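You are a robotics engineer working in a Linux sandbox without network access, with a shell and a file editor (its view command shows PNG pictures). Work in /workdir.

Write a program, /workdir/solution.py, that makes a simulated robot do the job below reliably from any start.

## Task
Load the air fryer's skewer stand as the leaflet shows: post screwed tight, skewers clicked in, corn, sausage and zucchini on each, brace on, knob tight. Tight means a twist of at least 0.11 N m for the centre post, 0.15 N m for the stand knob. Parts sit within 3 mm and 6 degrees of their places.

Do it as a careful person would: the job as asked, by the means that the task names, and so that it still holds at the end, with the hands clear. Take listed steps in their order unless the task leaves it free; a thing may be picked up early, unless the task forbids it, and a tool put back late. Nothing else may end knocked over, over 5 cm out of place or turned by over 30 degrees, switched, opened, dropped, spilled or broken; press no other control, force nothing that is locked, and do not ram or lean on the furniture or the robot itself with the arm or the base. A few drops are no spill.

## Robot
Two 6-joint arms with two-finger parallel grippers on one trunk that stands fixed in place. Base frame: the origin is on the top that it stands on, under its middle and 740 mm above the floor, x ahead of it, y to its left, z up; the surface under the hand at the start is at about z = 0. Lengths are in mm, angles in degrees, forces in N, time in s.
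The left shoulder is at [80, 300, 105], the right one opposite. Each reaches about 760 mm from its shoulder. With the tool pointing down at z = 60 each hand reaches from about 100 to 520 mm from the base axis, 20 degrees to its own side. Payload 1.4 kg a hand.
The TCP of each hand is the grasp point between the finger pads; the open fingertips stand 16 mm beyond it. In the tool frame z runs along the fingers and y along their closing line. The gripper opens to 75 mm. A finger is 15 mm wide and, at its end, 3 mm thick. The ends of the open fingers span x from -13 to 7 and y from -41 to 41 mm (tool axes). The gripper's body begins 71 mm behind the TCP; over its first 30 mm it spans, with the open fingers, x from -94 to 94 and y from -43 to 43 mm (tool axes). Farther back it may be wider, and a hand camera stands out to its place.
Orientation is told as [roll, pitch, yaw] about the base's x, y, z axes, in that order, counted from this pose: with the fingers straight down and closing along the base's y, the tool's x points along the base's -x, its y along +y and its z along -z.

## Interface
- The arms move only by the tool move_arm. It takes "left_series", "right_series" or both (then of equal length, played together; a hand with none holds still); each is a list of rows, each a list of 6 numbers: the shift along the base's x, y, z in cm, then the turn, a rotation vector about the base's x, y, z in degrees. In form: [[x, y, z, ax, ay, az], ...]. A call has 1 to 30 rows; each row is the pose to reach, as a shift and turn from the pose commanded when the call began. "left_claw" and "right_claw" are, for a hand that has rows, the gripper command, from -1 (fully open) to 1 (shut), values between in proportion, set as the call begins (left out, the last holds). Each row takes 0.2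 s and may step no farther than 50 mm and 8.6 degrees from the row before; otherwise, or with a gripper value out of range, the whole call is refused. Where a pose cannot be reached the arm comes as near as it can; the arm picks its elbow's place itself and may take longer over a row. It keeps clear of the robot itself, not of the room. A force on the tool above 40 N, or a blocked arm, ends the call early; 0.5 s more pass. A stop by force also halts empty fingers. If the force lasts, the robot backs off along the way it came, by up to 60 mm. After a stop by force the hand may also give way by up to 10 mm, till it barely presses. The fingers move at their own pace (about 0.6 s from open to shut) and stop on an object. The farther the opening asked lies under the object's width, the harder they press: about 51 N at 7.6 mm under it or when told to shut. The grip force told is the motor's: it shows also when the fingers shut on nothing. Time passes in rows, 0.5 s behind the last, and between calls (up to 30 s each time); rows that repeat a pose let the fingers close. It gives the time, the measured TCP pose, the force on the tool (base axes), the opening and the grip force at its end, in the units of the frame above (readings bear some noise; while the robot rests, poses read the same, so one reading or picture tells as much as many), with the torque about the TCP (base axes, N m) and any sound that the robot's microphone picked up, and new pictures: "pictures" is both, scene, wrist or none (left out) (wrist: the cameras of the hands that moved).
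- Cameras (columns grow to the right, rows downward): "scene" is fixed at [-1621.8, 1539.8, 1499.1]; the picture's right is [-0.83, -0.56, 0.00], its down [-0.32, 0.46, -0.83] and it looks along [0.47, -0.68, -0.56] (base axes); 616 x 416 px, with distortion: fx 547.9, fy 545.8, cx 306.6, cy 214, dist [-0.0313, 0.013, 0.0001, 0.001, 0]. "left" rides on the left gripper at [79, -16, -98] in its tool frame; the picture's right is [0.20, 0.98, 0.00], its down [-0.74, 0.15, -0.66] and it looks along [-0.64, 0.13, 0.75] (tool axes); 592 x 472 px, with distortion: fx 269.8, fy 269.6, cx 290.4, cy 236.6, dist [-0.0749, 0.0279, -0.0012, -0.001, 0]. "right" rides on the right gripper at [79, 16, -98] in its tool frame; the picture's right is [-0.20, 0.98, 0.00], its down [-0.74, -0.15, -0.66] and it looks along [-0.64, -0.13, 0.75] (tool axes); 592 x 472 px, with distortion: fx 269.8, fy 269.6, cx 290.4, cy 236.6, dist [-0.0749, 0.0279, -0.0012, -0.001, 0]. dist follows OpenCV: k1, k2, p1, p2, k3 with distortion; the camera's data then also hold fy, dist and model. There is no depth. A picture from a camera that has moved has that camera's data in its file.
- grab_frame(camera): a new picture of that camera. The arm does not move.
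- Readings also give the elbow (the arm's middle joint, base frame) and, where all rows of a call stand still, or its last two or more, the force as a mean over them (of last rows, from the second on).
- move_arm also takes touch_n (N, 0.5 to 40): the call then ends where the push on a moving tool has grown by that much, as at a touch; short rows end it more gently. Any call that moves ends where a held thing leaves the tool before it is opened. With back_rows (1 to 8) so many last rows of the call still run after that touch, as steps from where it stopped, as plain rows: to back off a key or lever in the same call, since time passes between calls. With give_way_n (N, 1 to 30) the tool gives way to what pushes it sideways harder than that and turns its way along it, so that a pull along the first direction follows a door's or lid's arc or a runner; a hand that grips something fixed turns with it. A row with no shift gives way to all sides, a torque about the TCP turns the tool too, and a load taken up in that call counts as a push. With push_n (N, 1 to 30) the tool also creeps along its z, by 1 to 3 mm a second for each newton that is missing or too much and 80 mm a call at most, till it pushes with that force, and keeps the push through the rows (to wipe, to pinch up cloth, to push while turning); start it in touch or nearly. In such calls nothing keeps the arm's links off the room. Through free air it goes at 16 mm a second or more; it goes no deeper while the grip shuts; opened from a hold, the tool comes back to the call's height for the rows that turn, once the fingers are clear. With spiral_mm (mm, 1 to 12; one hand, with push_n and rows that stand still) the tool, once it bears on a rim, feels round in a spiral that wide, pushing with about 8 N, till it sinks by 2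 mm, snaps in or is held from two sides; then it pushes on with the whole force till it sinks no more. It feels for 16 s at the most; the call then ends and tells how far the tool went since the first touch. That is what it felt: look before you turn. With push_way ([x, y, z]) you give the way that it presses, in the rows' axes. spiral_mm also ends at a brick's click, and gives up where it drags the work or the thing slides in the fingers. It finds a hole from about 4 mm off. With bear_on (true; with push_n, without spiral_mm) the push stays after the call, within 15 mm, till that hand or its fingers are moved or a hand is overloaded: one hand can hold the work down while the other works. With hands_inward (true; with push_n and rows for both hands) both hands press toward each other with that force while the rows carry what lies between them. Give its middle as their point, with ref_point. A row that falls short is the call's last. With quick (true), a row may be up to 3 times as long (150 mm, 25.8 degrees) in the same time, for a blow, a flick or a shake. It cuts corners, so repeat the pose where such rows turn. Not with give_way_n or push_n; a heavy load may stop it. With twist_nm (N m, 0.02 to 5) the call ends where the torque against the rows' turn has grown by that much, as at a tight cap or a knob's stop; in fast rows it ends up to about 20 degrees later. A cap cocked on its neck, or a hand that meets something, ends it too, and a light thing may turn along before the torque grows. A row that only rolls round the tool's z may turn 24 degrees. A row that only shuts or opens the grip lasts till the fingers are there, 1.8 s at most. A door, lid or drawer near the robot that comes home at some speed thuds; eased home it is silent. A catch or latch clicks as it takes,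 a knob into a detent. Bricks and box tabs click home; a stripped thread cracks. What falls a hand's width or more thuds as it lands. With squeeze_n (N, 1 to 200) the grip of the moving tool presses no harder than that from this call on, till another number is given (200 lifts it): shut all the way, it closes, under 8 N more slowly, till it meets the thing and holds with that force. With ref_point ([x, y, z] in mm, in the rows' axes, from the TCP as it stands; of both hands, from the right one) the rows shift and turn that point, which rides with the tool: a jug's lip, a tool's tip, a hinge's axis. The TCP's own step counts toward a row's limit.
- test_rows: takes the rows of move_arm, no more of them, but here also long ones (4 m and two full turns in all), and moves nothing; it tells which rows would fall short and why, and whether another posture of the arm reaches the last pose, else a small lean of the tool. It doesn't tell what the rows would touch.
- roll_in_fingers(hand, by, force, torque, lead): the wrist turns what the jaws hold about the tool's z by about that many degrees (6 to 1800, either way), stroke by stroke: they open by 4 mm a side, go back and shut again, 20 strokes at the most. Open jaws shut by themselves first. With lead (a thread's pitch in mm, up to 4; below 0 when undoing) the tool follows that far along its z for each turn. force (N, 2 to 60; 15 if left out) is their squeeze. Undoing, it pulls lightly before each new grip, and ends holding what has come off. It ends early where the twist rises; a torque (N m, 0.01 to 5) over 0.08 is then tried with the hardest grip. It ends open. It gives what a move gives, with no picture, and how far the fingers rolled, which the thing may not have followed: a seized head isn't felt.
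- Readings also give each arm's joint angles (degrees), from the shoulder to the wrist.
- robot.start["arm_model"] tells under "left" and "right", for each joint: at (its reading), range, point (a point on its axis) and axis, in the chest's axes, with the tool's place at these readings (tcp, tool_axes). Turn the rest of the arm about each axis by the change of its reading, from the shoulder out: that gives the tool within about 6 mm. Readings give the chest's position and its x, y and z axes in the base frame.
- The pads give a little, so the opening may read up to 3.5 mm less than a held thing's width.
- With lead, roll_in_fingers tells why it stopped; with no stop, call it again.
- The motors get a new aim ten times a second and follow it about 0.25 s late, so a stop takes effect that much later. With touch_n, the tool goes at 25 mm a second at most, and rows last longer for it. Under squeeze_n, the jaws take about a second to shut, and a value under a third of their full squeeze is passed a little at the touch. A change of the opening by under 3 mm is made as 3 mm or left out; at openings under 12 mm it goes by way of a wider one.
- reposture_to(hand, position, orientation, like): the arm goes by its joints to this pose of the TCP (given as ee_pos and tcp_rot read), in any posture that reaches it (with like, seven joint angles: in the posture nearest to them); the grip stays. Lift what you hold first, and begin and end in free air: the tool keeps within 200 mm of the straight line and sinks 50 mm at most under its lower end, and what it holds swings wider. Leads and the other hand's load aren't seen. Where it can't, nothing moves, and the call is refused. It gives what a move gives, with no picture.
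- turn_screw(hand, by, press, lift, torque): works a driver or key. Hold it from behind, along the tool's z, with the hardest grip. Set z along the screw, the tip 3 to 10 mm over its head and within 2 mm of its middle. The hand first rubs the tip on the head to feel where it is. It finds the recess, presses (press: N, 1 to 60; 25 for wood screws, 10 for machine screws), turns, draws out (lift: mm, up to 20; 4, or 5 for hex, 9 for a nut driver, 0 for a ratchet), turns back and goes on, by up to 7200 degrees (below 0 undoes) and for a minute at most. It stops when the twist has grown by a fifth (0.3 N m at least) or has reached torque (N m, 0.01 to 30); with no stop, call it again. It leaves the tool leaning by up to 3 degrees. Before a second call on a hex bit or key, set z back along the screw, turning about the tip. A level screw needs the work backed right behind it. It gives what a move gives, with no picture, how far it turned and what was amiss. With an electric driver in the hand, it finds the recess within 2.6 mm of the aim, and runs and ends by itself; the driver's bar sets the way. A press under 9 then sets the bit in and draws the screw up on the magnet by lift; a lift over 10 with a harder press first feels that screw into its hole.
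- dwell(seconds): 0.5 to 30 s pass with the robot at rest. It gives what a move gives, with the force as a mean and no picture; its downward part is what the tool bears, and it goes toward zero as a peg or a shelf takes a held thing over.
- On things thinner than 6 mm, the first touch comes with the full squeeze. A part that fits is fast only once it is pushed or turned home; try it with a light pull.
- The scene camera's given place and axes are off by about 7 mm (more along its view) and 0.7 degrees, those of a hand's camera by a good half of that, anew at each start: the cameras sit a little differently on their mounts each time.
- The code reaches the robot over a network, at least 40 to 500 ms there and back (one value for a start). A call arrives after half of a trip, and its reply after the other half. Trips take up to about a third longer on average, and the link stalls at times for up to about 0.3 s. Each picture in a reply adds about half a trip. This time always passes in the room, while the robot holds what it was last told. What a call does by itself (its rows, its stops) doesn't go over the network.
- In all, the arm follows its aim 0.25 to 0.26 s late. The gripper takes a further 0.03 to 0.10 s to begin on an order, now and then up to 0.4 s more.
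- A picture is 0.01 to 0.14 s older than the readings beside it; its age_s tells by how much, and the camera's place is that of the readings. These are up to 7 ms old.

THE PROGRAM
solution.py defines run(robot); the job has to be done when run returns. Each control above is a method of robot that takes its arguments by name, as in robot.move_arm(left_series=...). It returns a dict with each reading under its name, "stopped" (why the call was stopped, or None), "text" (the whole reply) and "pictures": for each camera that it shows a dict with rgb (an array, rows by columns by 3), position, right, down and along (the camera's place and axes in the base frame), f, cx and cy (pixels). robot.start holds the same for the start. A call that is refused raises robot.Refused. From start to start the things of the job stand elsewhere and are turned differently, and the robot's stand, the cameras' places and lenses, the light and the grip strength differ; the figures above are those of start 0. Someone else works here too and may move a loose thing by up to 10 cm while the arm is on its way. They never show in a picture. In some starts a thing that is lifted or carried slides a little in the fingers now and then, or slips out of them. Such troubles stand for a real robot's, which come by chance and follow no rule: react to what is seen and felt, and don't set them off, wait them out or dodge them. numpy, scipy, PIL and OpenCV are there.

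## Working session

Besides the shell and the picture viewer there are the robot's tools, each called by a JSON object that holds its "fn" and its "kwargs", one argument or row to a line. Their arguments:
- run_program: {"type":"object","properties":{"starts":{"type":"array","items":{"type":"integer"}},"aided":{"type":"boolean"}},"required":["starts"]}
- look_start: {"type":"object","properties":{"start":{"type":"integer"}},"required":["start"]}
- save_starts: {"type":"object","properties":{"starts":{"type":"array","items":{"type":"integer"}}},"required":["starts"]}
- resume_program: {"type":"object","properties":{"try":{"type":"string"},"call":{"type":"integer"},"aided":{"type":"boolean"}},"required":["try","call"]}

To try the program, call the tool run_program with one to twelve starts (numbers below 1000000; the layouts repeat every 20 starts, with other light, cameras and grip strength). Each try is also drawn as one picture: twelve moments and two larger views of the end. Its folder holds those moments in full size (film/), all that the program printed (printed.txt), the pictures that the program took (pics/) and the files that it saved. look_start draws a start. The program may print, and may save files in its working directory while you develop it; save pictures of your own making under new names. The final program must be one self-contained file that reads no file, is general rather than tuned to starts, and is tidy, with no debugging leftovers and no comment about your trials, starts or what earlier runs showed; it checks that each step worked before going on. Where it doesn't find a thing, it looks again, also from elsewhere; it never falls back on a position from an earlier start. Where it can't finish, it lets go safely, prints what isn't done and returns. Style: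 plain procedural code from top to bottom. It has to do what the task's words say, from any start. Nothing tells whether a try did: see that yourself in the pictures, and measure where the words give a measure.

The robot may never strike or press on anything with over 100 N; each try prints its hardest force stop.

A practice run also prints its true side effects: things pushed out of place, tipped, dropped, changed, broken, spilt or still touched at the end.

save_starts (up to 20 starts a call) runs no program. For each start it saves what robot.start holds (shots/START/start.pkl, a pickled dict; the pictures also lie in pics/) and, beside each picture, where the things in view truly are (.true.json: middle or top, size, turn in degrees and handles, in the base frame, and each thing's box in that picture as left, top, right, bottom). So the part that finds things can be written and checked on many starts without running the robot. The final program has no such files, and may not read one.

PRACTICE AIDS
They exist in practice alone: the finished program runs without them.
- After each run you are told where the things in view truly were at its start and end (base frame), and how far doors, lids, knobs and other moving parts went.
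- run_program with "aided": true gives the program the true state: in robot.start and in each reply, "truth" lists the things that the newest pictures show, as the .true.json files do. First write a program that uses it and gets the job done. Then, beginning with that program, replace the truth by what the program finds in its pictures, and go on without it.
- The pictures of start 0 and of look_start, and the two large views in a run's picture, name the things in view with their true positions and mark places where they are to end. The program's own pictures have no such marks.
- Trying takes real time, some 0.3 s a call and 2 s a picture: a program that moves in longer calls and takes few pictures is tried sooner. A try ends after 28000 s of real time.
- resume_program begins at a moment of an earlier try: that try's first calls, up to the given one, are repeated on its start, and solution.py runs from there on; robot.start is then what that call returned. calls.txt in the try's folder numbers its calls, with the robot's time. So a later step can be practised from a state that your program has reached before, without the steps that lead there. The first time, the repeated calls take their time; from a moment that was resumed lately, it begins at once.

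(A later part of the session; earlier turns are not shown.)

```bash
cd /workdir; ls; wc -l src/*.py dev/*.py; cat build.sh; cat src/10_base.py src/15_shapes.py src/20_move.py
```

```text
__pycache__
build.sh
dev
pics
runs
shots
solution.py
src
start0
   208 src/10_base.py
   150 src/15_shapes.py
   202 src/20_move.py
   244 src/30_see.py
   164 src/40_calibrate.py
   206 src/50_survey.py
   289 src/60_handle.py
   144 src/70_mount.py
    99 src/90_run.py
    46 dev/base1.py
    14 dev/c1.py
    31 dev/e1.py
    76 dev/e2.py
    24 dev/e3.py
    21 dev/e4.py
    22 dev/e5.py
    20 dev/e6.py
    10 dev/e7.py
    24 dev/ex1.py
    36 dev/ex2.py
    33 dev/ex3.py
    13 dev/f1.py
    22 dev/f2.py
    48 dev/fing.py
   112 dev/hook.py
    35 dev/kin.py
    47 dev/lib.py
    15 dev/mont.py
    14 dev/moved.py
    14 dev/names.py
    24 dev/p1.py
    12 dev/plot.py
     8 dev/sub.py
    25 dev/t1.py
    22 dev/t2.py
    19 dev/t3.py
    77 dev/t4.py
    42 dev/t5.py
    27 dev/t6.py
    18 dev/t7.py
    23 dev/t8.py
    19 dev/t9.py
    20 dev/u1.py
    24 dev/u10.py
    30 dev/u11.py
    33 dev/u12.py
    38 dev/u13.py
    14 dev/u14.py
    10 dev/u2.py
    56 dev/u3.py
    24 dev/u4.py
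    10 dev/u5.py
     9 dev/u6.py
    23 dev/u7.py
    17 dev/u8.py
    31 dev/u9.py
    13 dev/v1.py
    31 dev/v2.py
    10 dev/v3.py
    20 dev/v4.py
    50 dev/v5.py
     9 dev/v6.py
    15 dev/v7.py
    16 dev/v8.py
    26 dev/vis0.py
    28 dev/x.py
  3256 total
#!/bin/bash
cd /workdir
cat src/*.py > solution.py
if [ -n "$1" ]; then cat dev/hook.py >> solution.py; for f in "$@"; do cat dev/$f.py >> solution.py; done; fi
python3 -m py_compile solution.py && wc -l solution.py
"""Loads the air fryer's skewer stand: post, skewers, corn, sausage, zucchini, brace, knob.

Lengths are in mm, angles in degrees, forces in N. A pose is a 4 x 4 matrix. A thing's own frame
has its origin in the middle of its underside and z along its axis.
"""
from contextlib import suppress
from functools import lru_cache
from itertools import count as counter
from types import SimpleNamespace as Record

import cv2
import numpy as np
from numpy.linalg import inv as inverse
from scipy.ndimage import binary_fill_holes, grey_dilation
from scipy.optimize import least_squares
from scipy.spatial import ConvexHull
from scipy.spatial.transform import Rotation

UP = np.array([0.0, 0.0, 1.0])
TOOL_DOWN = np.diag([-1.0, 1.0, -1.0])
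JOINTS = [0, 1, 3, 4, 5, 6]
JOINT_FRICTION = np.array([0.27, 0.62, 0.52, 0.40, 0.38, 0.42])
JOINT_STIFFNESS = np.array([80.0, 80.0, 80.0, 10.0, 10.0, 10.0])
WIGGLE = JOINT_FRICTION * [1, 1, -1, 1, 1, 1]
FULL_OPENING = 75.0
NUMBERS = counter()

job = Record()


class Setback(Exception):
    """A step did not work out."""


def expect(condition, trouble):
    if not condition:
        raise Setback(trouble)


# ---------------------------------------------------------------- poses

def turn(vector):
    return cv2.Rodrigues(np.radians(np.array(vector, float)))[0]


def turn_of(axes):
    return Rotation.from_matrix(axes).as_rotvec(degrees=True)


def frame(place=(0, 0, 0), axes=np.eye(3)):
    pose = np.eye(4)
    pose[:3, :3], pose[:3, 3] = axes, place
    return pose


def carry(pose, points):
    return np.asarray(points, float) @ pose[:3, :3].T + pose[:3, 3]


def shifted(pose, shift):
    return frame(pose[:3, 3] + shift, pose[:3, :3])


def stepped(pose, step):
    """The pose shifted and turned by six numbers given in its own axes."""
    return pose @ frame(step[:3], turn(step[3:]))


def step_between(start, end):
    change = inverse(start) @ end
    return np.r_[change[:3, 3], turn_of(change[:3, :3])]


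def unit(vector):
    return vector / np.maximum(np.linalg.norm(vector, axis=-1, keepdims=True), 1e-9)


def cross(a, b):
    return np.array([a[1] * b[2] - a[2] * b[1], a[2] * b[0] - a[0] * b[2], a[0] * b[1] - a[1] * b[0]])


def angle_about(axis, start, end):
    return np.degrees(np.arctan2(axis @ cross(start, end), start @ end - (axis @ start) * (axis @ end)))


def lean(pose):
    return np.degrees(np.arccos(np.clip(pose[2, 2], -1, 1)))


def heading_of(pose):
    return np.degrees(np.arctan2(pose[1, 0] - pose[0, 1], pose[0, 0] + pose[1, 1]))


def ring(count):
    angles = np.arange(count) * 2 * np.pi / count
    return np.c_[np.cos(angles), np.sin(angles), np.zeros(count)]


def tool_axes(heading, tilt):
    """Fingers pointing down, tilted forward by tilt towards the heading."""
    return turn([0, 0, heading]) @ turn([0, -tilt, 0]) @ TOOL_DOWN


# ---------------------------------------------------------------- arm kinematics

def make_arm(side):
    start = job.robot.start
    model = start["arm_model"][side]
    chest = np.array(start["chest position"])
    arm = Record(side=side, sign=1 if side == "left" else -1, held=None, grip=None, source=None, sway=0.0)
    arm.offset, arm.base, arm.sightings = np.zeros(6), frame(), []
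    arm.at = np.array(model["at"])[JOINTS]
    arm.limits = np.array(model["range"])[JOINTS]
    arm.axes = unit(np.array(model["axis"])[JOINTS])
    arm.points = np.array(model["point"])[JOINTS] + chest
    arm.home = frame(model["tcp"] + chest, Rotation.from_matrix(np.transpose(model["tool_axes"])).as_matrix())
    arm.wrist = arm.points[5] + arm.axes[5] * (arm.axes[5] @ (arm.points[4] - arm.points[5]))
    arm.command = read_pose(arm)
    picture = start["pictures"][side]
    camera_axes = Rotation.from_matrix(np.transpose([picture[k] for k in ("right", "down", "along")]))
    arm.mount = inverse(read_pose(arm)) @ frame(picture["position"], camera_axes.as_matrix())
    return arm


def links(arm, angles):
    """How each link has moved from the model's posture."""
    moved, chain = np.eye(4), []
    for axis, point, change in zip(arm.axes, arm.points, angles - arm.at):
        rotation = turn(axis * change)
        moved = moved @ frame(point - rotation @ point, rotation)
        chain.append(moved)
    return chain


def forward(arm, angles):
    return links(arm, angles)[-1] @ arm.home


def true_pose(arm, angles):
    """Where the tool truly is at some joint readings, going by the calibration."""
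    return arm.base @ forward(arm, angles + arm.offset)


def joint_angles(arm, pose):
    """The elbow-up joint angles for a tool pose, or None beyond the arm's length."""
    axes, points = arm.axes, arm.points
    moved = pose @ inverse(arm.home)
    wrist = carry(moved, arm.wrist)
    swing = angle_about(axes[0], arm.wrist - points[0], wrist - points[0])
    back = turn(-swing * axes[0])
    wrist, rotation = back @ (wrist - points[0]) + points[0], back @ moved[:3, :3]
    pitch = angle_about(axes[1], cross(axes[1], axes[5]), cross(axes[1], rotation @ axes[5]))
    rotation = turn(-pitch * axes[1]) @ rotation
    bend = angle_about(axes[4], axes[5], rotation @ axes[5])
    roll = angle_about(axes[5], axes[4], turn(-bend * axes[4]) @ rotation @ axes[4])
    reach = wrist + turn(pitch * axes[1]) @ (points[3] - arm.wrist) - points[1]
    upper, fore = points[2] - points[1], points[3] - points[2]
    cosine = (reach @ reach - upper @ upper - fore @ fore) / (2 * np.sqrt((upper @ upper) * (fore @ fore)))
    if abs(cosine) > 0.99:
        return None
    elbow = np.degrees(np.arccos(cosine)) - angle_about(axes[1], upper, fore)
    shoulder = angle_about(axes[1], upper + turn(elbow * axes[1]) @ fore, reach)
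    return arm.at + [swing, shoulder, elbow, (pitch - shoulder - elbow + 180) % 360 - 180, bend, roll]


def joint_room(arm, angles):
    return min((angles - arm.limits[:, 0]).min(), (arm.limits[:, 1] - angles).min())


def solve(arm, pose, room=3.0):
    """The joint readings that truly bring the tool to a pose, or None if out of reach."""
    angles = joint_angles(arm, inverse(arm.base) @ pose)
    if angles is None or joint_room(arm, angles - arm.offset) < room:
        return None
    return angles - arm.offset


def read_pose(arm):
    rotation = Rotation.from_euler("xyz", job.reply[arm.side + "_tcp_rot"], degrees=True)
    return frame(job.reply[arm.side + "_ee_pos"], rotation.as_matrix() @ TOOL_DOWN)


def read_angles(arm):
    return joint_angles(arm, read_pose(arm))


def tool_pose(arm):
    return true_pose(arm, read_angles(arm))


def other_arm(arm):
    return job.right if arm is job.left else job.left


def bearing(arm, place):
    return np.degrees(np.arctan2(*(place - arm.points[0])[1::-1]))


def opening(arm):
    return job.reply[arm.side + "_gripper_width"]


def deflection(arm, angles, force, point):
    """How far the soft joints must be commanded ahead for the tool to exert a force at a point."""
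    chain = [arm.base @ link for link in links(arm, angles + arm.offset)]
    torques = [(link[:3, :3] @ axis) @ cross(point - carry(link, origin), force) / 1000
               for link, axis, origin in zip(chain, arm.axes, arm.points)]
    return np.degrees(torques / JOINT_STIFFNESS)


# ---------------------------------------------------------------- shapes of the things

ANY, BRIGHT, BLUE = 0, 1, 2
TINTS = np.array([[0.0, 0.0, 0.0], [0.6, 0.6, 0.52], [-0.68, -0.04, 0.73]])
SOCKET_TOP = 18.0
SPOKES = 52.0 * ring(3)
PEG = 10.0
FOOD_HEIGHT = 18.0
FOODS = ("corn", "sausage", "zucchini")


def circle(x, y, radius, z, tint=ANY):
    """An edge as rows of point, tangent and tint: the colour that grows to its right (or fades, if negative)."""
    outward = ring(int(10 + 1.3 * radius))
    return np.c_[outward * radius + [x, y, z], np.cross(UP, outward), np.full(len(outward), tint)]


def line(start, end, tint=ANY, spacing=3.0):
    start, end = np.array(start, float), np.array(end, float)
    count = max(2, int(np.linalg.norm(end - start) / spacing))
    points = np.linspace(start, end, count + 2)[1:-1]
    return np.c_[points, np.tile(unit(end - start), (count, 1)), np.full(count, tint)]


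def skin(x, y, radius, low, high):
    """Points on the wall and the ends of an upright cylinder."""
    wall = ring(int(4 + radius)) * radius
    layers = [wall + [x, y, z] for z in np.linspace(low, high, 2 + int((high - low) / 6))]
    return np.vstack(layers + [wall[::2] * 0.5 + [x, y, z] for z in (low, high)])


def make_shape(drums, edges=(), solids=(), cloud=None, slabs=()):
    """Drums (x, y, radius, low, high, bevel) show their rims and sides; solids only stand in the way."""
    cores = [(x, y, radius - bevel, low + bevel, high - bevel) for x, y, radius, low, high, bevel in drums]
    rims = [circle(x, y, radius, z) for x, y, radius, low, high in cores for z in (low, high) if radius > 2.5]
    cloud = np.vstack([skin(*solid[:5]) for solid in [*drums, *solids]]) if cloud is None else cloud
    return Record(drums=drums, edges=np.vstack(rims + list(edges)), solids=cores + list(solids), cloud=cloud,
                  slabs=slabs, height=cloud[:, 2].max(), radius=np.hypot(cloud[:, 0], cloud[:, 1]).max())


def dish_shape():
    sockets = np.vstack([SPOKES, [0, 0, 0]])
    edges = [circle(0, 0, 90, 15.5, -BLUE)] + [circle(x, y, 11.1, SOCKET_TOP, -BRIGHT) for x, y, _ in sockets]
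    solids = [(x, y, 11, 0, SOCKET_TOP) for x, y, _ in sockets]
    rim = [ring(94) * 89 + z * UP for z in (8, 15.5)]
    return make_shape([], edges, solids, np.vstack([skin(*solid) for solid in solids] + rim))


def brace_shape():
    drums = [(0, 0, 13, 0, 12, 0.3)] + [(x, y, 9, 0, 5, 0.3) for x, y, _ in SPOKES]
    edges = [circle(0, 0, 3.5, 12)] + [circle(x, y, 3, 5) for x, y, _ in SPOKES]
    for outward in ring(3):
        for side in (-1, 1):
            edges.append(line(*[outward * r + side * 5.5 * cross(UP, outward) + 3 * UP for r in (13, 44)]))
    return make_shape(drums, edges, [(x, y, 5, 0, 3) for r in (18, 28, 38) for x, y, _ in ring(3) * r])


def food_shape(radius):
    return make_shape([(0, 0, radius, 0, FOOD_HEIGHT, 0.7)], [circle(0, 0, 3.5, FOOD_HEIGHT)])


def leaflet_shape():
    corners = np.array([[0, 210, 0], [0, -210, 0], [96, -210, 265], [96, 210, 265]], float)
    edges = [line(a, b, -BRIGHT, 10) for a, b in zip(corners, np.roll(corners, -1, 0))]
    rows = [*np.linspace(corners[:2], corners[:1:-1], 20), corners[:2] + [192, 0, 0]]
    return make_shape([], edges, cloud=np.vstack([np.linspace(a, b, 29) for a, b in rows]))


def board_shape(*slabs):
    """Level boards, each as its middle and half its size; the lower one is brighter than the table."""
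    edges, cloud = [], []
    for k, (middle, half) in enumerate(slabs):
        corners = middle + np.array([[1, -1, 1], [1, 1, 1], [-1, 1, 1], [-1, -1, 1]]) * half
        for a, b in zip(corners, np.roll(corners, -1, 0)):
            inset = unit(b - a) * (1 if k else 14)
            edges.append(line(a + inset, b - inset, ANY if k else -BRIGHT, 6))
            cloud.append(line(a, b, spacing=5)[:, :3])
    return make_shape([], edges, cloud=np.vstack(cloud), slabs=slabs)


def finger_shape():
    """The outline of the open fingers as the hand's own camera sees it."""
    corners = np.array([[7.09, 21.96, -51.22], [7.34, 6.44, -14.61], [7, 1.89, 12.5], [7, -0.89, 11.64],
                        [-4.31, -0.8, 12.12], [-23.74, -0.33, -10], [-60.25, 2.4, -50]]) + [0, FULL_OPENING / 2, 0]
    sides = [corners, corners[::-1] * [1, -1, 1]]
    return make_shape([], [line(a, b, BRIGHT, 2.5) for side in sides for a, b in zip(side, side[1:])], cloud=corners)


SHAPES = {
    "dish": dish_shape(),
    "post": make_shape([(0, 0, 3, 0, 10, 0), (0, 0, 8, 10, 13, 0.3), (0, 0, 5, 13, 62, 0),
                        (0, 0, 11, 62, 82, 0.3), (0, 0, 3, 82, 106, 0)]),
    "skewer": make_shape([(0, 0, 9, 10, 22, 0.7), (0, 0, 1.8, 22, 90, 0)],
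                         solids=[(0, 0, 3, 0, 10), (0, 0, 1, 90, 96)]),
    "corn": food_shape(22),
    "sausage": food_shape(17),
    "zucchini": food_shape(20),
    "brace": brace_shape(),
    "knob": make_shape([(0, 0, 15, 0, 18, 0.7)]),
    "leaflet": leaflet_shape(),
    "vegetable board": board_shape(([0, 0, 5], [110, 115, 5])),
    "skewer board": board_shape(([0, 0, 5], [95, 100, 5]), ([50, 0, 16.5], [15, 85, 6.5])),
    "unseen": make_shape([], [circle(0, 0, 1, 0)], cloud=np.zeros((1, 3)),
                         slabs=[([0, 0, 0], [900, 900, 135]), ([1350, 0, 0], [900, 900, 900])]),
    "fingers": finger_shape(),
}


def make_thing(kind, pose):
    return Record(number=next(NUMBERS), kind=kind, pose=pose, mounted=False, score=0.0)


def cloud_of(things):
    return np.vstack([carry(thing.pose, SHAPES[thing.kind].cloud) for thing in things] + [np.zeros((0, 3))])


FINGER_FRONT = np.array([[6.0, 3.0, 15.5], [6.0, 8.5, -10.0], [6.0, 25.0, -50.0], [6.0, 25.0, -69.0]])
FINGER_BACK = np.array([[-7.0, 0.0, 16.0], [-24.5, 0.0, -10.0], [-50.0, 0.0, -50.0], [-94.0, 0.0, -69.0]])


def box(xs, ys, zs):
    return np.array([[x, y, z] for x in xs for y in ys for z in zs], float)


def convex(corners):
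    hull = ConvexHull(corners)
    corners = hull.points[hull.vertices]
    middle = (corners.min(0) + corners.max(0)) / 2
    return Record(corners=corners, faces=np.unique(hull.equations.round(4), axis=0), middle=middle,
                  radius=np.linalg.norm(corners - middle, axis=1).max())


@lru_cache(maxsize=None)
def gripper_solids(width):
    """The fingers and the gripper's front as convex solids in the tool frame."""
    pieces = [[[x, side * (width / 2 + y), front[2]]
               for front, back in zip(FINGER_FRONT[k:k + 2], FINGER_BACK[k:k + 2])
               for x in (front[0], back[0]) for y in (0, front[1])] for side in (-1, 1) for k in range(3)]
    return [convex(corners) for corners in pieces + [box((-94, 7), (-50, 50), (-63, -102))]]


def hand_solids(arm, width, kind=None, grip=None):
    """The whole hand, with a thing of some kind held at the pose grip in the tool frame."""
    solids = gripper_solids(round(width)) + [convex(box((-84, -10), (-34, 34), (-102, -215))),
                                             convex(carry(arm.mount, box((-24, 24), (-24, 24), (-28, 2))))]
    for x, y, radius, low, high in SHAPES[kind].solids if kind else ():
        solids.append(convex(carry(grip, np.vstack([ring(8) * radius + [x, y, z] for z in (low, high)]))))
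    return solids
# ---------------------------------------------------------------- moving

def call(control, **arguments):
    try:
        job.reply = getattr(job.robot, control)(**arguments)
    except job.robot.Refused as refusal:
        raise Setback(f"{control} was refused: {refusal}") from refusal
    job.heard += str(job.reply.get("heard", ""))
    return job.reply


def series(arm, postures):
    """The rows for some postures, with turns that run on past half a turn."""
    rows = [np.zeros(6)]
    for angles in postures:
        pose = forward(arm, angles)
        vector = turn_of(pose[:3, :3] @ arm.command[:3, :3].T)
        if np.linalg.norm(vector - rows[-1][3:]) > 180:
            vector -= 360 * unit(vector)
        rows.append(np.r_[(pose[:3, 3] - arm.command[:3, 3]) / 10, vector])
    return {arm.side + "_series": np.array(rows[1:]).tolist()}


def play(arm, postures, **options):
    """Commands a series of joint postures. False if the robot stopped on the way."""
    for first in range(0, len(postures), 30):
        batch = postures[first:first + 30]
        reply = call("move_arm", **series(arm, batch), **options)
        stopped = reply["stopped"] or "out of reach" in reply["text"]
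        arm.command = read_pose(arm) if stopped else forward(arm, batch[-1])
        if stopped:
            return False
    return True


def allowed(arm, postures):
    """Whether the robot would let the arm through these postures without meeting its own body."""
    rows = series(arm, postures[::-1][::len(postures) // 30 + 1][::-1])
    try:
        return "fall short" not in job.robot.test_rows(**rows)["text"]
    except job.robot.Refused:
        return False


def commanded(arm):
    return joint_angles(arm, arm.command)


def sweep(arm, start, end, pace=40.0):
    """Postures from one to another, no more than pace apart at the tool."""
    count = 1
    while True:
        postures = [start + (end - start) * k / count for k in range(count + 1)]
        poses = [forward(arm, angles) for angles in postures]
        steps = np.array([step_between(a, b) for a, b in zip(poses, poses[1:])])
        excess = max(np.linalg.norm(steps[:, :3], axis=1).max() / pace,
                     np.linalg.norm(steps[:, 3:], axis=1).max() / 7.5)
        if excess <= 1:
            return postures[1:]
        count = max(count + 1, int(count * excess))


def wiggled(postures, first=2.0, last=2.0):
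    """Adds a small to-and-fro to each joint, which keeps its friction from sticking."""
    sizes = np.linspace(first, last, len(postures))
    return [angles + WIGGLE * size * (-1) ** k for k, (angles, size) in enumerate(zip(postures, sizes))]


def fading(angles, count=12):
    return wiggled([angles] * count, 2.5, 0.9) + [angles]


def trust_reading(arm, share=0.7):
    """After settling in free air, the reading tells where the command truly lies."""
    arm.command = stepped(arm.command, share * step_between(arm.command, read_pose(arm)))


def set_opening(arm, width, squeeze=200):
    options = {arm.side + "_series": [[0.0] * 6] * 3, arm.side + "_claw": 1 - 2 * width / FULL_OPENING}
    call("move_arm", squeeze_n=squeeze, **options)


def straight(arm, start, end, pace):
    """Postures that take the tool along a straight line between two poses, or None."""
    step = step_between(start, end)
    count = int(max(np.linalg.norm(step[:3]) / pace, np.linalg.norm(step[3:]) / min(pace, 5))) + 1
    postures = [solve(arm, stepped(start, step * k / count), 0.5) for k in range(1, count + 1)]
    return None if any(angles is None for angles in postures) else postures


def settle(arm, pose, within=0.6):
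    """Brings the tool precisely to a nearby pose in free air."""
    goal = solve(arm, pose, 0.5)
    for _ in range(3):
        play(arm, sweep(arm, commanded(arm), goal, 10) + fading(goal))
        trust_reading(arm)
        if np.linalg.norm(tool_pose(arm)[:3, 3] - pose[:3, 3]) < within:
            break


# ---------------------------------------------------------------- keeping clear of things

def surroundings(arm, without=()):
    """Everything that the hand must not touch: points on the things, and the boards as slabs."""
    other = other_arm(arm)
    other_hand = np.vstack([(solid.corners + solid.corners[:, None]).reshape(-1, 3) / 2
                            for solid in hand_solids(other, opening(other))])
    things = [thing for thing in job.things if thing not in without and thing is not arm.held]
    slabs = [(inverse(thing.pose @ frame(middle)), half) for thing in things for middle, half in SHAPES[thing.kind].slabs]
    return Record(points=np.vstack([cloud_of(things), job.fixed, carry(tool_pose(other), other_hand)]), slabs=slabs)


def clearance(tool, solids, room, ease=1.0):
    """How near the hand comes to anything; gaps to the table and the boards count ease times. 60 is far."""
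    corners = carry(tool, np.vstack([solid.corners for solid in solids]))
    gaps = [corners[:, 2].min()] + [(np.abs(carry(back, corners)) - half).max(1).min() for back, half in room.slabs]
    gap = min(60.0, ease * min(gaps))
    local = carry(inverse(tool), room.points)
    local = local[(local ** 2).sum(1) < 300 ** 2]
    for solid in solids:
        near = local[((local - solid.middle) ** 2).sum(1) < (solid.radius + gap) ** 2]
        if len(near):
            gap = min(gap, (near @ solid.faces[:, :3].T + solid.faces[:, 3]).max(1).min())
    return gap


def raised(arm, angles, height):
    """A posture with the tool that much higher, tilted forward if it has to be."""
    pose = shifted(true_pose(arm, angles), height * UP)
    level = turn(arm.axes[0] * angles[0]) @ arm.axes[1]
    for tilt in range(0, 45, 5):
        higher = solve(arm, frame(pose[:3, 3], turn(-tilt * level) @ pose[:3, :3]))
        if higher is not None:
            return higher
    return angles


def route(arm, start, goal, margin):
    """Postures that lead from one to the other with room to spare, or None."""
    solids = hand_solids(arm, opening(arm), arm.held and arm.held.kind, arm.grip)
    around = surroundings(arm)

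    def room(angles):
        return clearance(true_pose(arm, angles), solids, around)

    def leg(first, last, least):
        fine, postures, share = [first] + sweep(arm, first, last, 8), [], 0
        for angles in fine[1:]:
            gap = room(angles)
            if gap < least:
                return None
            share += 8 / np.clip(gap, 8, 32)
            if share >= 1:
                postures.append(angles)
                share = 0
        return postures + [last] * 2

    if room(goal) < margin:
        return None
    tight = min(margin, room(start) - 1.5)
    detours = [[]] + [[raised(arm, start, up), raised(arm, goal, down)]
                      for up, down in ((30, 30), (30, 70), (70, 30), (70, 70), (120, 70), (70, 120), (130, 130))]
    detours += [[raised(arm, start, 30), raised(arm, (start + goal) / 2 + job.random.normal(0, 1, 6) * [15, 20, 20, 0, 0, 0], 60),
                 raised(arm, goal, 30)] for _ in range(25)]
    for stops in detours:
        stops, postures = [start] + stops + [goal], [start]
        for k, (first, last) in enumerate(zip(stops, stops[1:])):
            part = leg(first, last, margin if k else tight) if joint_room(arm, last) > 0 else None
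            if part is None:
                break
            for angles in part:
                postures += sweep(arm, postures[-1], angles)
        else:
            return postures[1:]
    return None


def travel(arm, goal, margin=12, onward=()):
    """Moves the arm to a posture around whatever is in the way, if it can go onward from there."""
    if goal is None or any(angles is None for angles in onward):
        return False
    postures = route(arm, commanded(arm), goal, margin)
    return postures is not None and allowed(arm, [*postures, *onward]) and play(arm, postures)


def park(arm):
    """Draws the hand back to its own side, high over the table."""
    goal = np.array([-35.0, -25, 95, 80, 90, 0])
    if np.abs(commanded(arm) - goal).max() > 1:
        expect(any(travel(arm, goal, margin) for margin in (20, 8, 2)), f"the {arm.side} hand cannot draw back")
    if arm.held is None and opening(arm) < FULL_OPENING - 3:
        set_opening(arm, FULL_OPENING)


def rise(arm, height):
    """Takes the hand straight up by that much, or as far as it gets."""
    here = tool_pose(arm)
    for height in np.arange(height, 0, -8.0):
        postures = straight(arm, here, shifted(here, height * UP), 5)
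        if postures is not None:
            play(arm, postures)
            break
```

```bash
cd /workdir; cat src/30_see.py src/40_calibrate.py
```

```text
# ---------------------------------------------------------------- pictures

def take_view(arm):
    picture = job.robot.grab_frame(camera=arm.side)["pictures"][arm.side]
    return make_view(arm, picture, read_angles(arm), opening(arm))


def make_view(arm, picture, angles, width):
    view = Record(arm=arm, lens=picture, angles=angles, width=width, maps={})
    view.colour = cv2.GaussianBlur(picture["rgb"].astype(np.float32), (0, 0), 0.8)
    view.noise = float(np.median(np.linalg.norm(np.diff(view.colour, axis=1), axis=2)))
    place_view(view)
    return view


def place_view(view):
    view.tool = true_pose(view.arm, view.angles)
    view.pose = view.tool @ view.arm.mount
    view.hand = gripper_solids(view.width)
    view.beyond = []


def project(view, points):
    return through_lens(view.lens, (points - view.pose[:3, 3]) @ view.pose[:3, :3])


def through_lens(lens, local):
    depth = np.maximum(local[..., 2], 1.0)
    x, y = local[..., 0] / depth, local[..., 1] / depth
    k1, k2, p1, p2 = lens["dist"][:4]
    square = np.minimum(x * x + y * y, 4.0)
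    radial = 1 + k1 * square + k2 * square ** 2
    return np.stack([lens["f"] * (x * radial + 2 * p1 * x * y + p2 * (square + 2 * x * x)) + lens["cx"],
                     lens["fy"] * (y * radial + 2 * p2 * x * y + p1 * (square + 2 * y * y)) + lens["cy"]], -1)


def sample(image, pixels):
    pixels = np.asarray(pixels, np.float32)
    return cv2.remap(image, pixels[..., 0], pixels[..., 1], cv2.INTER_LINEAR, borderMode=cv2.BORDER_REPLICATE)


def in_picture(view, pixels, border=3):
    height, width = view.colour.shape[:2]
    return ((pixels > border) & (pixels < [width - 1 - border, height - 1 - border])).all(-1)


def hand_mask(view):
    if "hand" not in view.maps:
        mask = np.zeros(view.colour.shape[:2], np.uint8)
        for solid in view.hand:
            pixels = project(view, carry(view.tool, solid.corners))
            cv2.fillConvexPoly(mask, cv2.convexHull(np.round(pixels).astype(np.int32)), 1)
        view.maps["hand"] = cv2.dilate(mask, np.ones((9, 9), np.uint8)).astype(np.float32)
    return view.maps["hand"]


def behind_hand(eye, points, tool, solids, margin=1.2):
    """Which points a hand hides from an eye, or from each of many."""
    eye = carry(inverse(tool), eye)[..., None, :]
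    rays = carry(inverse(tool), points) - eye
    hidden = np.zeros(rays.shape[:-1], bool)
    for solid in solids:
        height = eye @ solid.faces[:, :3].T + solid.faces[:, 3] - margin
        slope = rays @ solid.faces[:, :3].T
        meet = -height / np.where(np.abs(slope) < 1e-9, 1e-9, slope)
        hidden |= np.where(slope < 0, meet, 0).max(-1) < np.where(slope >= 0, meet, 1).min(-1).clip(max=1)
    return hidden


def behind_thing(eye, points, thing, margin=-0.25):
    """Which points one of the thing's cylinders hides from an eye, or from each of many."""
    eye = carry(inverse(thing.pose), eye)[..., None, :]
    rays = carry(inverse(thing.pose), points) - eye
    rise = np.where(np.abs(rays[..., 2]) < 1e-6, 1e-6, rays[..., 2])
    hidden = np.zeros(rise.shape, bool)
    for x, y, radius, low, high in SHAPES[thing.kind].solids:
        ends = np.sort([(low - margin - eye[..., 2]) / rise, (high + margin - eye[..., 2]) / rise], axis=0).clip(0, 1)
        start, level = eye[..., :2] - (x, y), rays[..., :2]
        nearest = np.clip(-(level * start).sum(-1) / ((level ** 2).sum(-1) + 1e-9), *ends)
        distance = np.linalg.norm(start + level * nearest[..., None], axis=-1)
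        hidden |= (ends[1] > ends[0]) & (distance < radius + margin)
    return hidden


def top_view(view, image, centre, half, height, scale=1.0):
    """The picture redrawn as seen from straight above a level plane; x runs along the columns."""
    steps = np.arange(-half, half + 1e-6, scale)
    x, y = np.meshgrid(centre[0] + steps, centre[1] + steps)
    points = np.stack([x, y, np.full_like(x, height)], -1)
    pixels = project(view, points)
    return sample(image, pixels), in_picture(view, pixels) & (sample(hand_mask(view), pixels) < 0.5), points


# ---------------------------------------------------------------- fitting outlines to pictures

def outline(view, things, others=()):
    """The edges of some things that the camera can see, as rows of point, tangent and tint."""
    parts = []
    for thing in things:
        shape = SHAPES[thing.kind]
        eye = carry(inverse(thing.pose), view.pose[:3, 3])
        edges = [shape.edges]
        for x, y, radius, low, high, bevel in shape.drums:
            distance = np.hypot(eye[0] - x, eye[1] - y)
            for side in (-1, 1) if distance > 1.5 * radius and high - low > 6 else ():
                angle = np.arctan2(eye[1] - y, eye[0] - x) + side * np.arccos(radius / distance)
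                ends = [[x + radius * np.cos(angle), y + radius * np.sin(angle), z] for z in (low + bevel, high - bevel)]
                edges.append(line(*ends, spacing=2.5))
        edges = np.vstack(edges)
        parts.append(np.c_[carry(thing.pose, edges[:, :3]), edges[:, 3:6] @ thing.pose[:3, :3].T, edges[:, 6]])
    edges = np.vstack(parts)
    ahead = (edges[:, :3] - view.pose[:3, 3]) @ view.pose[:3, 2] > 30
    edges = edges[ahead & in_picture(view, project(view, edges[:, :3]))]
    for thing in [*things, *others]:
        edges = edges[~behind_thing(view.pose[:3, 3], edges[:, :3], thing)]
    for tool, solids in [(view.tool, view.hand), *view.beyond]:
        edges = edges[~behind_hand(view.pose[:3, 3], edges[:, :3], tool, solids)]
    return edges


def edge_normals(view, edges):
    pixels = project(view, edges[:, :3])
    along = unit(project(view, edges[:, :3] + 0.05 * edges[:, 3:6]) - pixels)
    return pixels, np.c_[-along[:, 1], along[:, 0]]


def slope_maps(view, blur):
    """For each tint, the way the picture changes at each pixel, as a complex number of size under 1."""
    if blur not in view.maps:
        slope = sum(part * cv2.Sobel(view.colour, cv2.CV_32F, *order, scale=1 / 8)
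                    for part, order in ((1, (1, 0)), (1j, (0, 1))))
        power = (np.abs(slope) ** 2).sum(2)
        slope /= np.sqrt(power + 6 * view.noise ** 2)[..., None]
        maps = np.array([(slope ** 2).sum(2)] + [slope @ tint for tint in TINTS[1:]], np.complex64)
        view.maps[blur] = np.array([cv2.GaussianBlur(m[..., None].view(np.float32), (0, 0), blur).view(np.complex64)[..., 0]
                                    for m in maps])
    return view.maps[blur]


def tally(view, things, shifts, blur, others):
    """How many points of the things' outline lie on a picture's edges at each of many shifts, and of how many."""
    edges = outline(view, things, others)
    if not len(edges):
        return np.zeros(len(shifts)), 0
    tints = edges[:, 6].astype(int)
    normals = edge_normals(view, edges)[1] @ [1, -1j]
    normals = np.where(tints == ANY, normals ** 2, normals * np.sign(tints))
    maps = slope_maps(view, blur)
    pixels = np.round(project(view, (edges[:, :3] + shifts[:, None]).astype(np.float32))).astype(int)
    columns, rows = pixels[..., 0].clip(0, maps.shape[2] - 1), pixels[..., 1].clip(0, maps.shape[1] - 1)
    return (maps[np.abs(tints), rows, columns] * normals).real.sum(1), len(edges)


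def match(views, things, shifts, blur=1.0, others=()):
    """How well the things' outline follows the pictures' edges at each of many shifts."""
    totals, counts = zip(*[tally(view, things, shifts, blur, others) for view in views])
    return sum(totals) / (sum(counts) + 25)


def grid(*reaches, step):
    """All shifts within a reach along each axis."""
    axes = [np.arange(-int(reach / step), int(reach / step) + 1) * step for reach in reaches]
    return np.stack(np.meshgrid(*axes), -1).reshape(-1, 3)


def move_things(things, motion):
    for thing in things:
        thing.pose = motion @ thing.pose


def search(views, things, shifts, turns=((0, 0, 0),), blur=1.0, others=(), pivot=None):
    """Moves the things by the shift and the turn that match the pictures best; gives that match."""
    pivot, best = things[0].pose if pivot is None else pivot, (-np.inf, None)
    for vector in turns:
        motion = stepped(pivot, [0, 0, 0, *vector]) @ inverse(pivot)
        scores = match(views, [make_thing(thing.kind, motion @ thing.pose) for thing in things], shifts, blur, others)
        if scores.max() > best[0]:
            best = scores.max(), shifted(motion, shifts[scores.argmax()])
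    move_things(things, best[1])
    return best[0]


def slide(views, thing, reach, step, others):
    """Shifts a thing over the table to its best match, allowing each picture to be a little off; gives that match."""
    shifts, slips = grid(reach, reach, 0, step=step), grid(4, 4, 0, step=step)
    total, count = 0, 25
    for view in views:
        scores, edges = tally(view, [thing], shifts, 0.5 + step / 2, others)
        scores, strain = [values.reshape(int(np.sqrt(len(values))), -1) for values in (scores, (slips ** 2).sum(1))]
        total, count = total + grey_dilation(scores, structure=-0.006 * edges * strain), count + edges
    thing.pose = shifted(thing.pose, shifts[total.argmax()])
    return total.max() / count


def find_edges(view, pixels, normals, tints, reach):
    """The clearest colour step on each normal within reach: its offset and its strength."""
    offsets = np.arange(-reach - 1.5, reach + 1.6, 0.5)
    across = pixels[:, None] + offsets[None, :, None] * normals[:, None]
    colours = sum(sample(view.colour, across + k * normals[:, None, ::-1] * [1, -1]) for k in (-1.2, 0, 1.2)) / 3
    change = (colours[:, 3:-1] - colours[:, 1:-3] + 0.5 * (colours[:, 4:] - colours[:, :-4])) / 2
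    contrasts = TINTS[np.abs(tints)] * np.sign(tints)[:, None]
    strength = np.where((tints == ANY)[:, None], np.linalg.norm(change, axis=2),
                        np.einsum("ntc,nc->nt", change, contrasts))
    offsets = offsets[3:-3]
    before, middle, after = strength[:, :-2], strength[:, 1:-1], strength[:, 2:]
    peaks = np.where((middle >= before) & (middle >= after), middle, 0)
    best = np.argmax(np.sqrt(peaks.clip(0)) * (1 - 0.5 * (offsets / (reach + 0.5)) ** 2), axis=1)
    rows = np.arange(len(best))
    a, b, c = before[rows, best], middle[rows, best], after[rows, best]
    return offsets[best] + 0.25 * np.clip((a - c) / np.minimum(a - 2 * b + c, -1e-6), -2, 2), peaks[rows, best]


def fit(views, things, spread, pivot=None, reaches=(4, 3, 2, 2), others=()):
    """Moves the things as one body onto the pictures' edges; gives the share of the outline found.

    The spread tells how far they may lie off along and about the pivot's axes.
    """
    pivot = things[0].pose if pivot is None else pivot
    step, share = np.zeros(6), 0.0
    for reach in reaches:
        here = stepped(pivot, step)
        nudges = [stepped(pivot, step + 0.01 * change) @ inverse(here) for change in np.eye(6)]
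        rows = [np.zeros((0, 8))]
        for view in views:
            edges = outline(view, things, others)
            if len(edges):
                pixels, normals = edge_normals(view, edges)
                offsets, strength = find_edges(view, pixels, normals, edges[:, 6].astype(int), reach)
                slopes = [((project(view, carry(nudge, edges[:, :3])) - pixels) * normals).sum(1) / 0.01
                          for nudge in nudges]
                rows.append(np.c_[np.transpose(slopes), offsets, (strength / view.noise - 1).clip(0, 3) / 3])
        rows = np.vstack(rows)
        slopes, offsets, trust = rows[:, :6], rows[:, 6], rows[:, 7]
        change, prior = np.zeros(6), 1 / np.square(spread)
        for scale in (reach, reach / 2, reach / 4, reach / 4):
            weights = trust / (1 + ((offsets - slopes @ change) / scale) ** 2) / max(1, reach / 2) ** 2
            change = np.linalg.solve(slopes.T @ (slopes * weights[:, None]) + np.diag(prior),
                                     slopes.T @ (weights * offsets) - prior * step)
        step = step + change
        move_things(things, stepped(pivot, step) @ inverse(here))
        share = ((np.abs(offsets - slopes @ change) < 1) & (trust > 0.3)).sum() / (len(rows) + 10)
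    return share


# ---------------------------------------------------------------- places to look from

def sample_outlooks(arm):
    """Notes many postures from which the camera looks down on the table, and the camera's poses."""
    postures = job.random.uniform([-50, -45, 35, 5, 40, -112], [70, 50, 125, 85, 140, 112], (8000, 6))
    cameras = np.array([true_pose(arm, angles) @ arm.mount for angles in postures])
    downward = (cameras[:, 2, 2] < -0.35) & (cameras[:, 2, 3] > 130)
    arm.postures, arm.cameras = postures[downward], cameras[downward]


def sharpness(arm, points, steepness=2):
    """How well each outlook shows each point: about its pixels per mm, or zero if hidden."""
    view = make_view(arm, job.robot.start["pictures"][arm.side], arm.at, FULL_OPENING)
    rays = points - arm.cameras[:, None, :3, 3]
    local = rays @ arm.cameras[:, :3, :3]
    pixels, distance = through_lens(view.lens, local), np.linalg.norm(rays, axis=2)
    seen = in_picture(view, pixels, 12) & (sample(hand_mask(view), pixels) < 0.5) & (local[..., 2] > 0.6 * distance)
    return seen * view.lens["f"] / np.maximum(distance, 180) * np.abs(rays[..., 2] / distance) ** steepness


def go_to_best(arm, scores, margin=20):
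    """Takes the arm to the best-scoring outlook that it can get to; gives its index."""
    for index in np.argsort(-scores)[:400]:
        if travel(arm, arm.postures[index], margin):
            return index
    raise Setback(f"the {arm.side} hand finds no place to look from")


def scan(arm, points, count):
    """Yields pictures that together show all the points well."""
    sharp, need = sharpness(arm, points).clip(max=1.0), np.ones(len(points))
    for _ in range(count):
        index = go_to_best(arm, sharp @ need)
        need *= 1 - 0.8 * sharp[index]
        sharp[np.linalg.norm(arm.cameras[:, :3, 3] - arm.cameras[index, :3, 3], axis=1) < 60] = 0
        yield take_view(arm)


# ---------------------------------------------------------------- finding the dish, calibrating the arms

def blueness(view):
    red, blue = view.colour[..., 0], view.colour[..., 2]
    return np.clip(((blue - red) / (blue + red + 20) - 0.05) / 0.15, -1, 1)


def spot_dish(view, centre, half):
    """The place of the blue disc within half of a centre, or None."""
    top, seen, points = top_view(view, blueness(view), centre, half + 100, 15, 2.0)
    distance = np.hypot(*np.meshgrid(*[np.arange(-100, 101, 2.0)] * 2))
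    pattern = ((distance > 66) & (distance < 90)) * 1.0 - ((distance > 90) & (distance < 100)) * 2.0
    scores = cv2.matchTemplate((top * seen).astype(np.float32), pattern.astype(np.float32), cv2.TM_CCORR)
    row, column = np.unravel_index(scores.argmax(), scores.shape)
    return points[row + 50, column + 50] * [1, 1, 0] if scores.max() > 0.3 * np.abs(pattern).sum() else None


def sight_dish(view, centre, half):
    """The dish's pose as one picture alone tells it, or None."""
    place = spot_dish(view, centre, half)
    if place is None:
        return None
    dish, loose = make_thing("dish", frame(place)), [20, 20, 20, 5, 5, 10]
    search([view], [dish], grid(6, 6, 18, step=3), grid(0, 0, 60, step=4), 2.0)
    share = fit([view], [dish], loose, reaches=(10, 8, 5, 3, 2, 2))
    return dish.pose if share > 0.6 else None


def calibrate_camera(arm, views):
    """Finds where the camera sits on the hand from the fingers, which all pictures show alike."""
    picture = dict(views[0].lens, rgb=np.mean([view.lens["rgb"] for view in views], axis=0))
    view = make_view(arm, picture, views[0].angles, FULL_OPENING)
    view.hand = []
    fingers = make_thing("fingers", view.tool)
    search([view], [fingers], grid(8, 7, 13, step=1.0) @ view.pose[:3, :3].T)
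    if fit([view], [fingers], [3, 3, 4, 0.25, 0.25, 0.25], view.pose) > 0.5:
        arm.mount = inverse(fingers.pose) @ view.pose


def calibrate_joints(arm):
    """Finds the joints' offsets and the base's tilt that make all sightings of the dish agree.

    A sighting is the joint readings with the dish's pose in the camera's frame. Gives the dish's
    pose and the number of sightings that fit.
    """
    foot = frame(arm.points[0])

    def misfit(unknown):
        arm.offset = np.r_[0, unknown[:5]]
        arm.base = stepped(foot, [0, 0, *unknown[5:8], 0]) @ inverse(foot)
        dish = frame([*unknown[8:10], 0], turn([0, 0, unknown[10]]))
        steps = np.array([step_between(dish, true_pose(arm, angles) @ arm.mount @ seen) for angles, seen in arm.sightings])
        steps[:, 5] = (steps[:, 5] + 60) % 120 - 60
        return np.r_[(steps / spreads).ravel(), unknown[:8] / [2, 2, 3, 3, 3, 2, 1, 1]]

    spreads = [[0.2 + np.linalg.norm(seen[:3, 3]) / 500] * 3 + [0.2] * 3 for _, seen in arm.sightings]
    last = true_pose(arm, arm.sightings[-1][0]) @ arm.mount @ arm.sightings[-1][1]
    unknown = np.r_[arm.offset[1:], 0, 0, 0, last[:2, 3], heading_of(last)]
    for loss in ("soft_l1", "cauchy"):
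        unknown = least_squares(misfit, unknown, loss=loss, f_scale=2.0).x
    misfits = np.abs(misfit(unknown)[:-8]).reshape(-1, 6).max(1)
    return frame([*unknown[8:10], 0], turn([0, 0, unknown[10]])), (misfits < 5).sum()


def calibrate(arm):
    """Looks at the dish from very different postures to learn how the arm's readings are off."""
    middle = np.array([300.0, 0, 0])
    sample_outlooks(arm)
    for view in scan(arm, middle + grid(120, 160, 0, step=40), 6):
        dish = sight_dish(view, middle, 260)
        if dish is not None:
            break
    expect(dish is not None, "the dish is not to be seen")
    views, arm.sightings = [view], [(view.angles, inverse(view.pose) @ dish)]
    while len(views) < 16:
        sharp = sharpness(arm, dish[:3, 3] + np.vstack([ring(12) * 100, SPOKES]))
        novelty = np.min([np.linalg.norm((arm.postures - view.angles) / [30, 25, 25, 20, 35, 80], axis=1)
                          for view in views], axis=0)
        go_to_best(arm, novelty * sharp.mean(1) * (sharp > 0).mean(1) ** 4)
        views.append(take_view(arm))
        seen = sight_dish(views[-1], dish[:3, 3], 150)
        if seen is not None:
            dish = frame(seen[:3, 3] * [1, 1, 0])
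            arm.sightings.append((views[-1].angles, inverse(views[-1].pose) @ seen))
        if len(arm.sightings) >= 5:
            calibrate_camera(arm, views)
            dish, fitting = calibrate_joints(arm)
            if fitting >= 5:
                sample_outlooks(arm)
                return dish
    raise Setback(f"the {arm.side} arm could not be calibrated")


def refine_calibration(arm):
    """Adds sightings from close above the dish, where the hand will work."""
    middle = job.dish.pose[:3, 3]
    for swing, tilt, height in ((-75, 5, 60), (-35, 20, 90), (0, 10, 50), (35, 5, 90), (75, 20, 70)):
        for extra in (0, 10, 20, 30):
            axes = tool_axes(bearing(arm, middle) + swing, tilt + extra)
            goal = solve(arm, frame(middle + height * UP - axes[:, 2] * [70, 70, 0] + axes[:, 0] * [15, 15, 0], axes))
            if goal is not None and travel(arm, goal, 15):
                view = take_view(arm)
                seen = sight_dish(view, middle, 120)
                if seen is not None:
                    arm.sightings.append((view.angles, inverse(view.pose) @ seen))
                break
    return calibrate_joints(arm)[0]


def align_arms(dishes):
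    """Swings both arms' bases so that they see the dish in one place; gives that pose."""
    def motions(swings):
        feet = [frame(arm.points[0]) for arm in job.arms]
        return [stepped(foot, [0, 0, 0, 0, 0, swing]) @ inverse(foot) for foot, swing in zip(feet, swings)]

    def misfit(swings):
        step = step_between(*[motion @ dish for motion, dish in zip(motions(swings), dishes)])
        return np.r_[step[:2], 2 * ((step[5] + 60) % 120 - 60), swings / 4]

    result = least_squares(misfit, np.zeros(2))
    swings = result.x if np.abs(result.fun).max() < 4 else np.zeros(2)
    for arm, motion in zip(job.arms, motions(swings)):
        arm.base = motion @ arm.base
    return motions(swings)[1] @ dishes[1]
```

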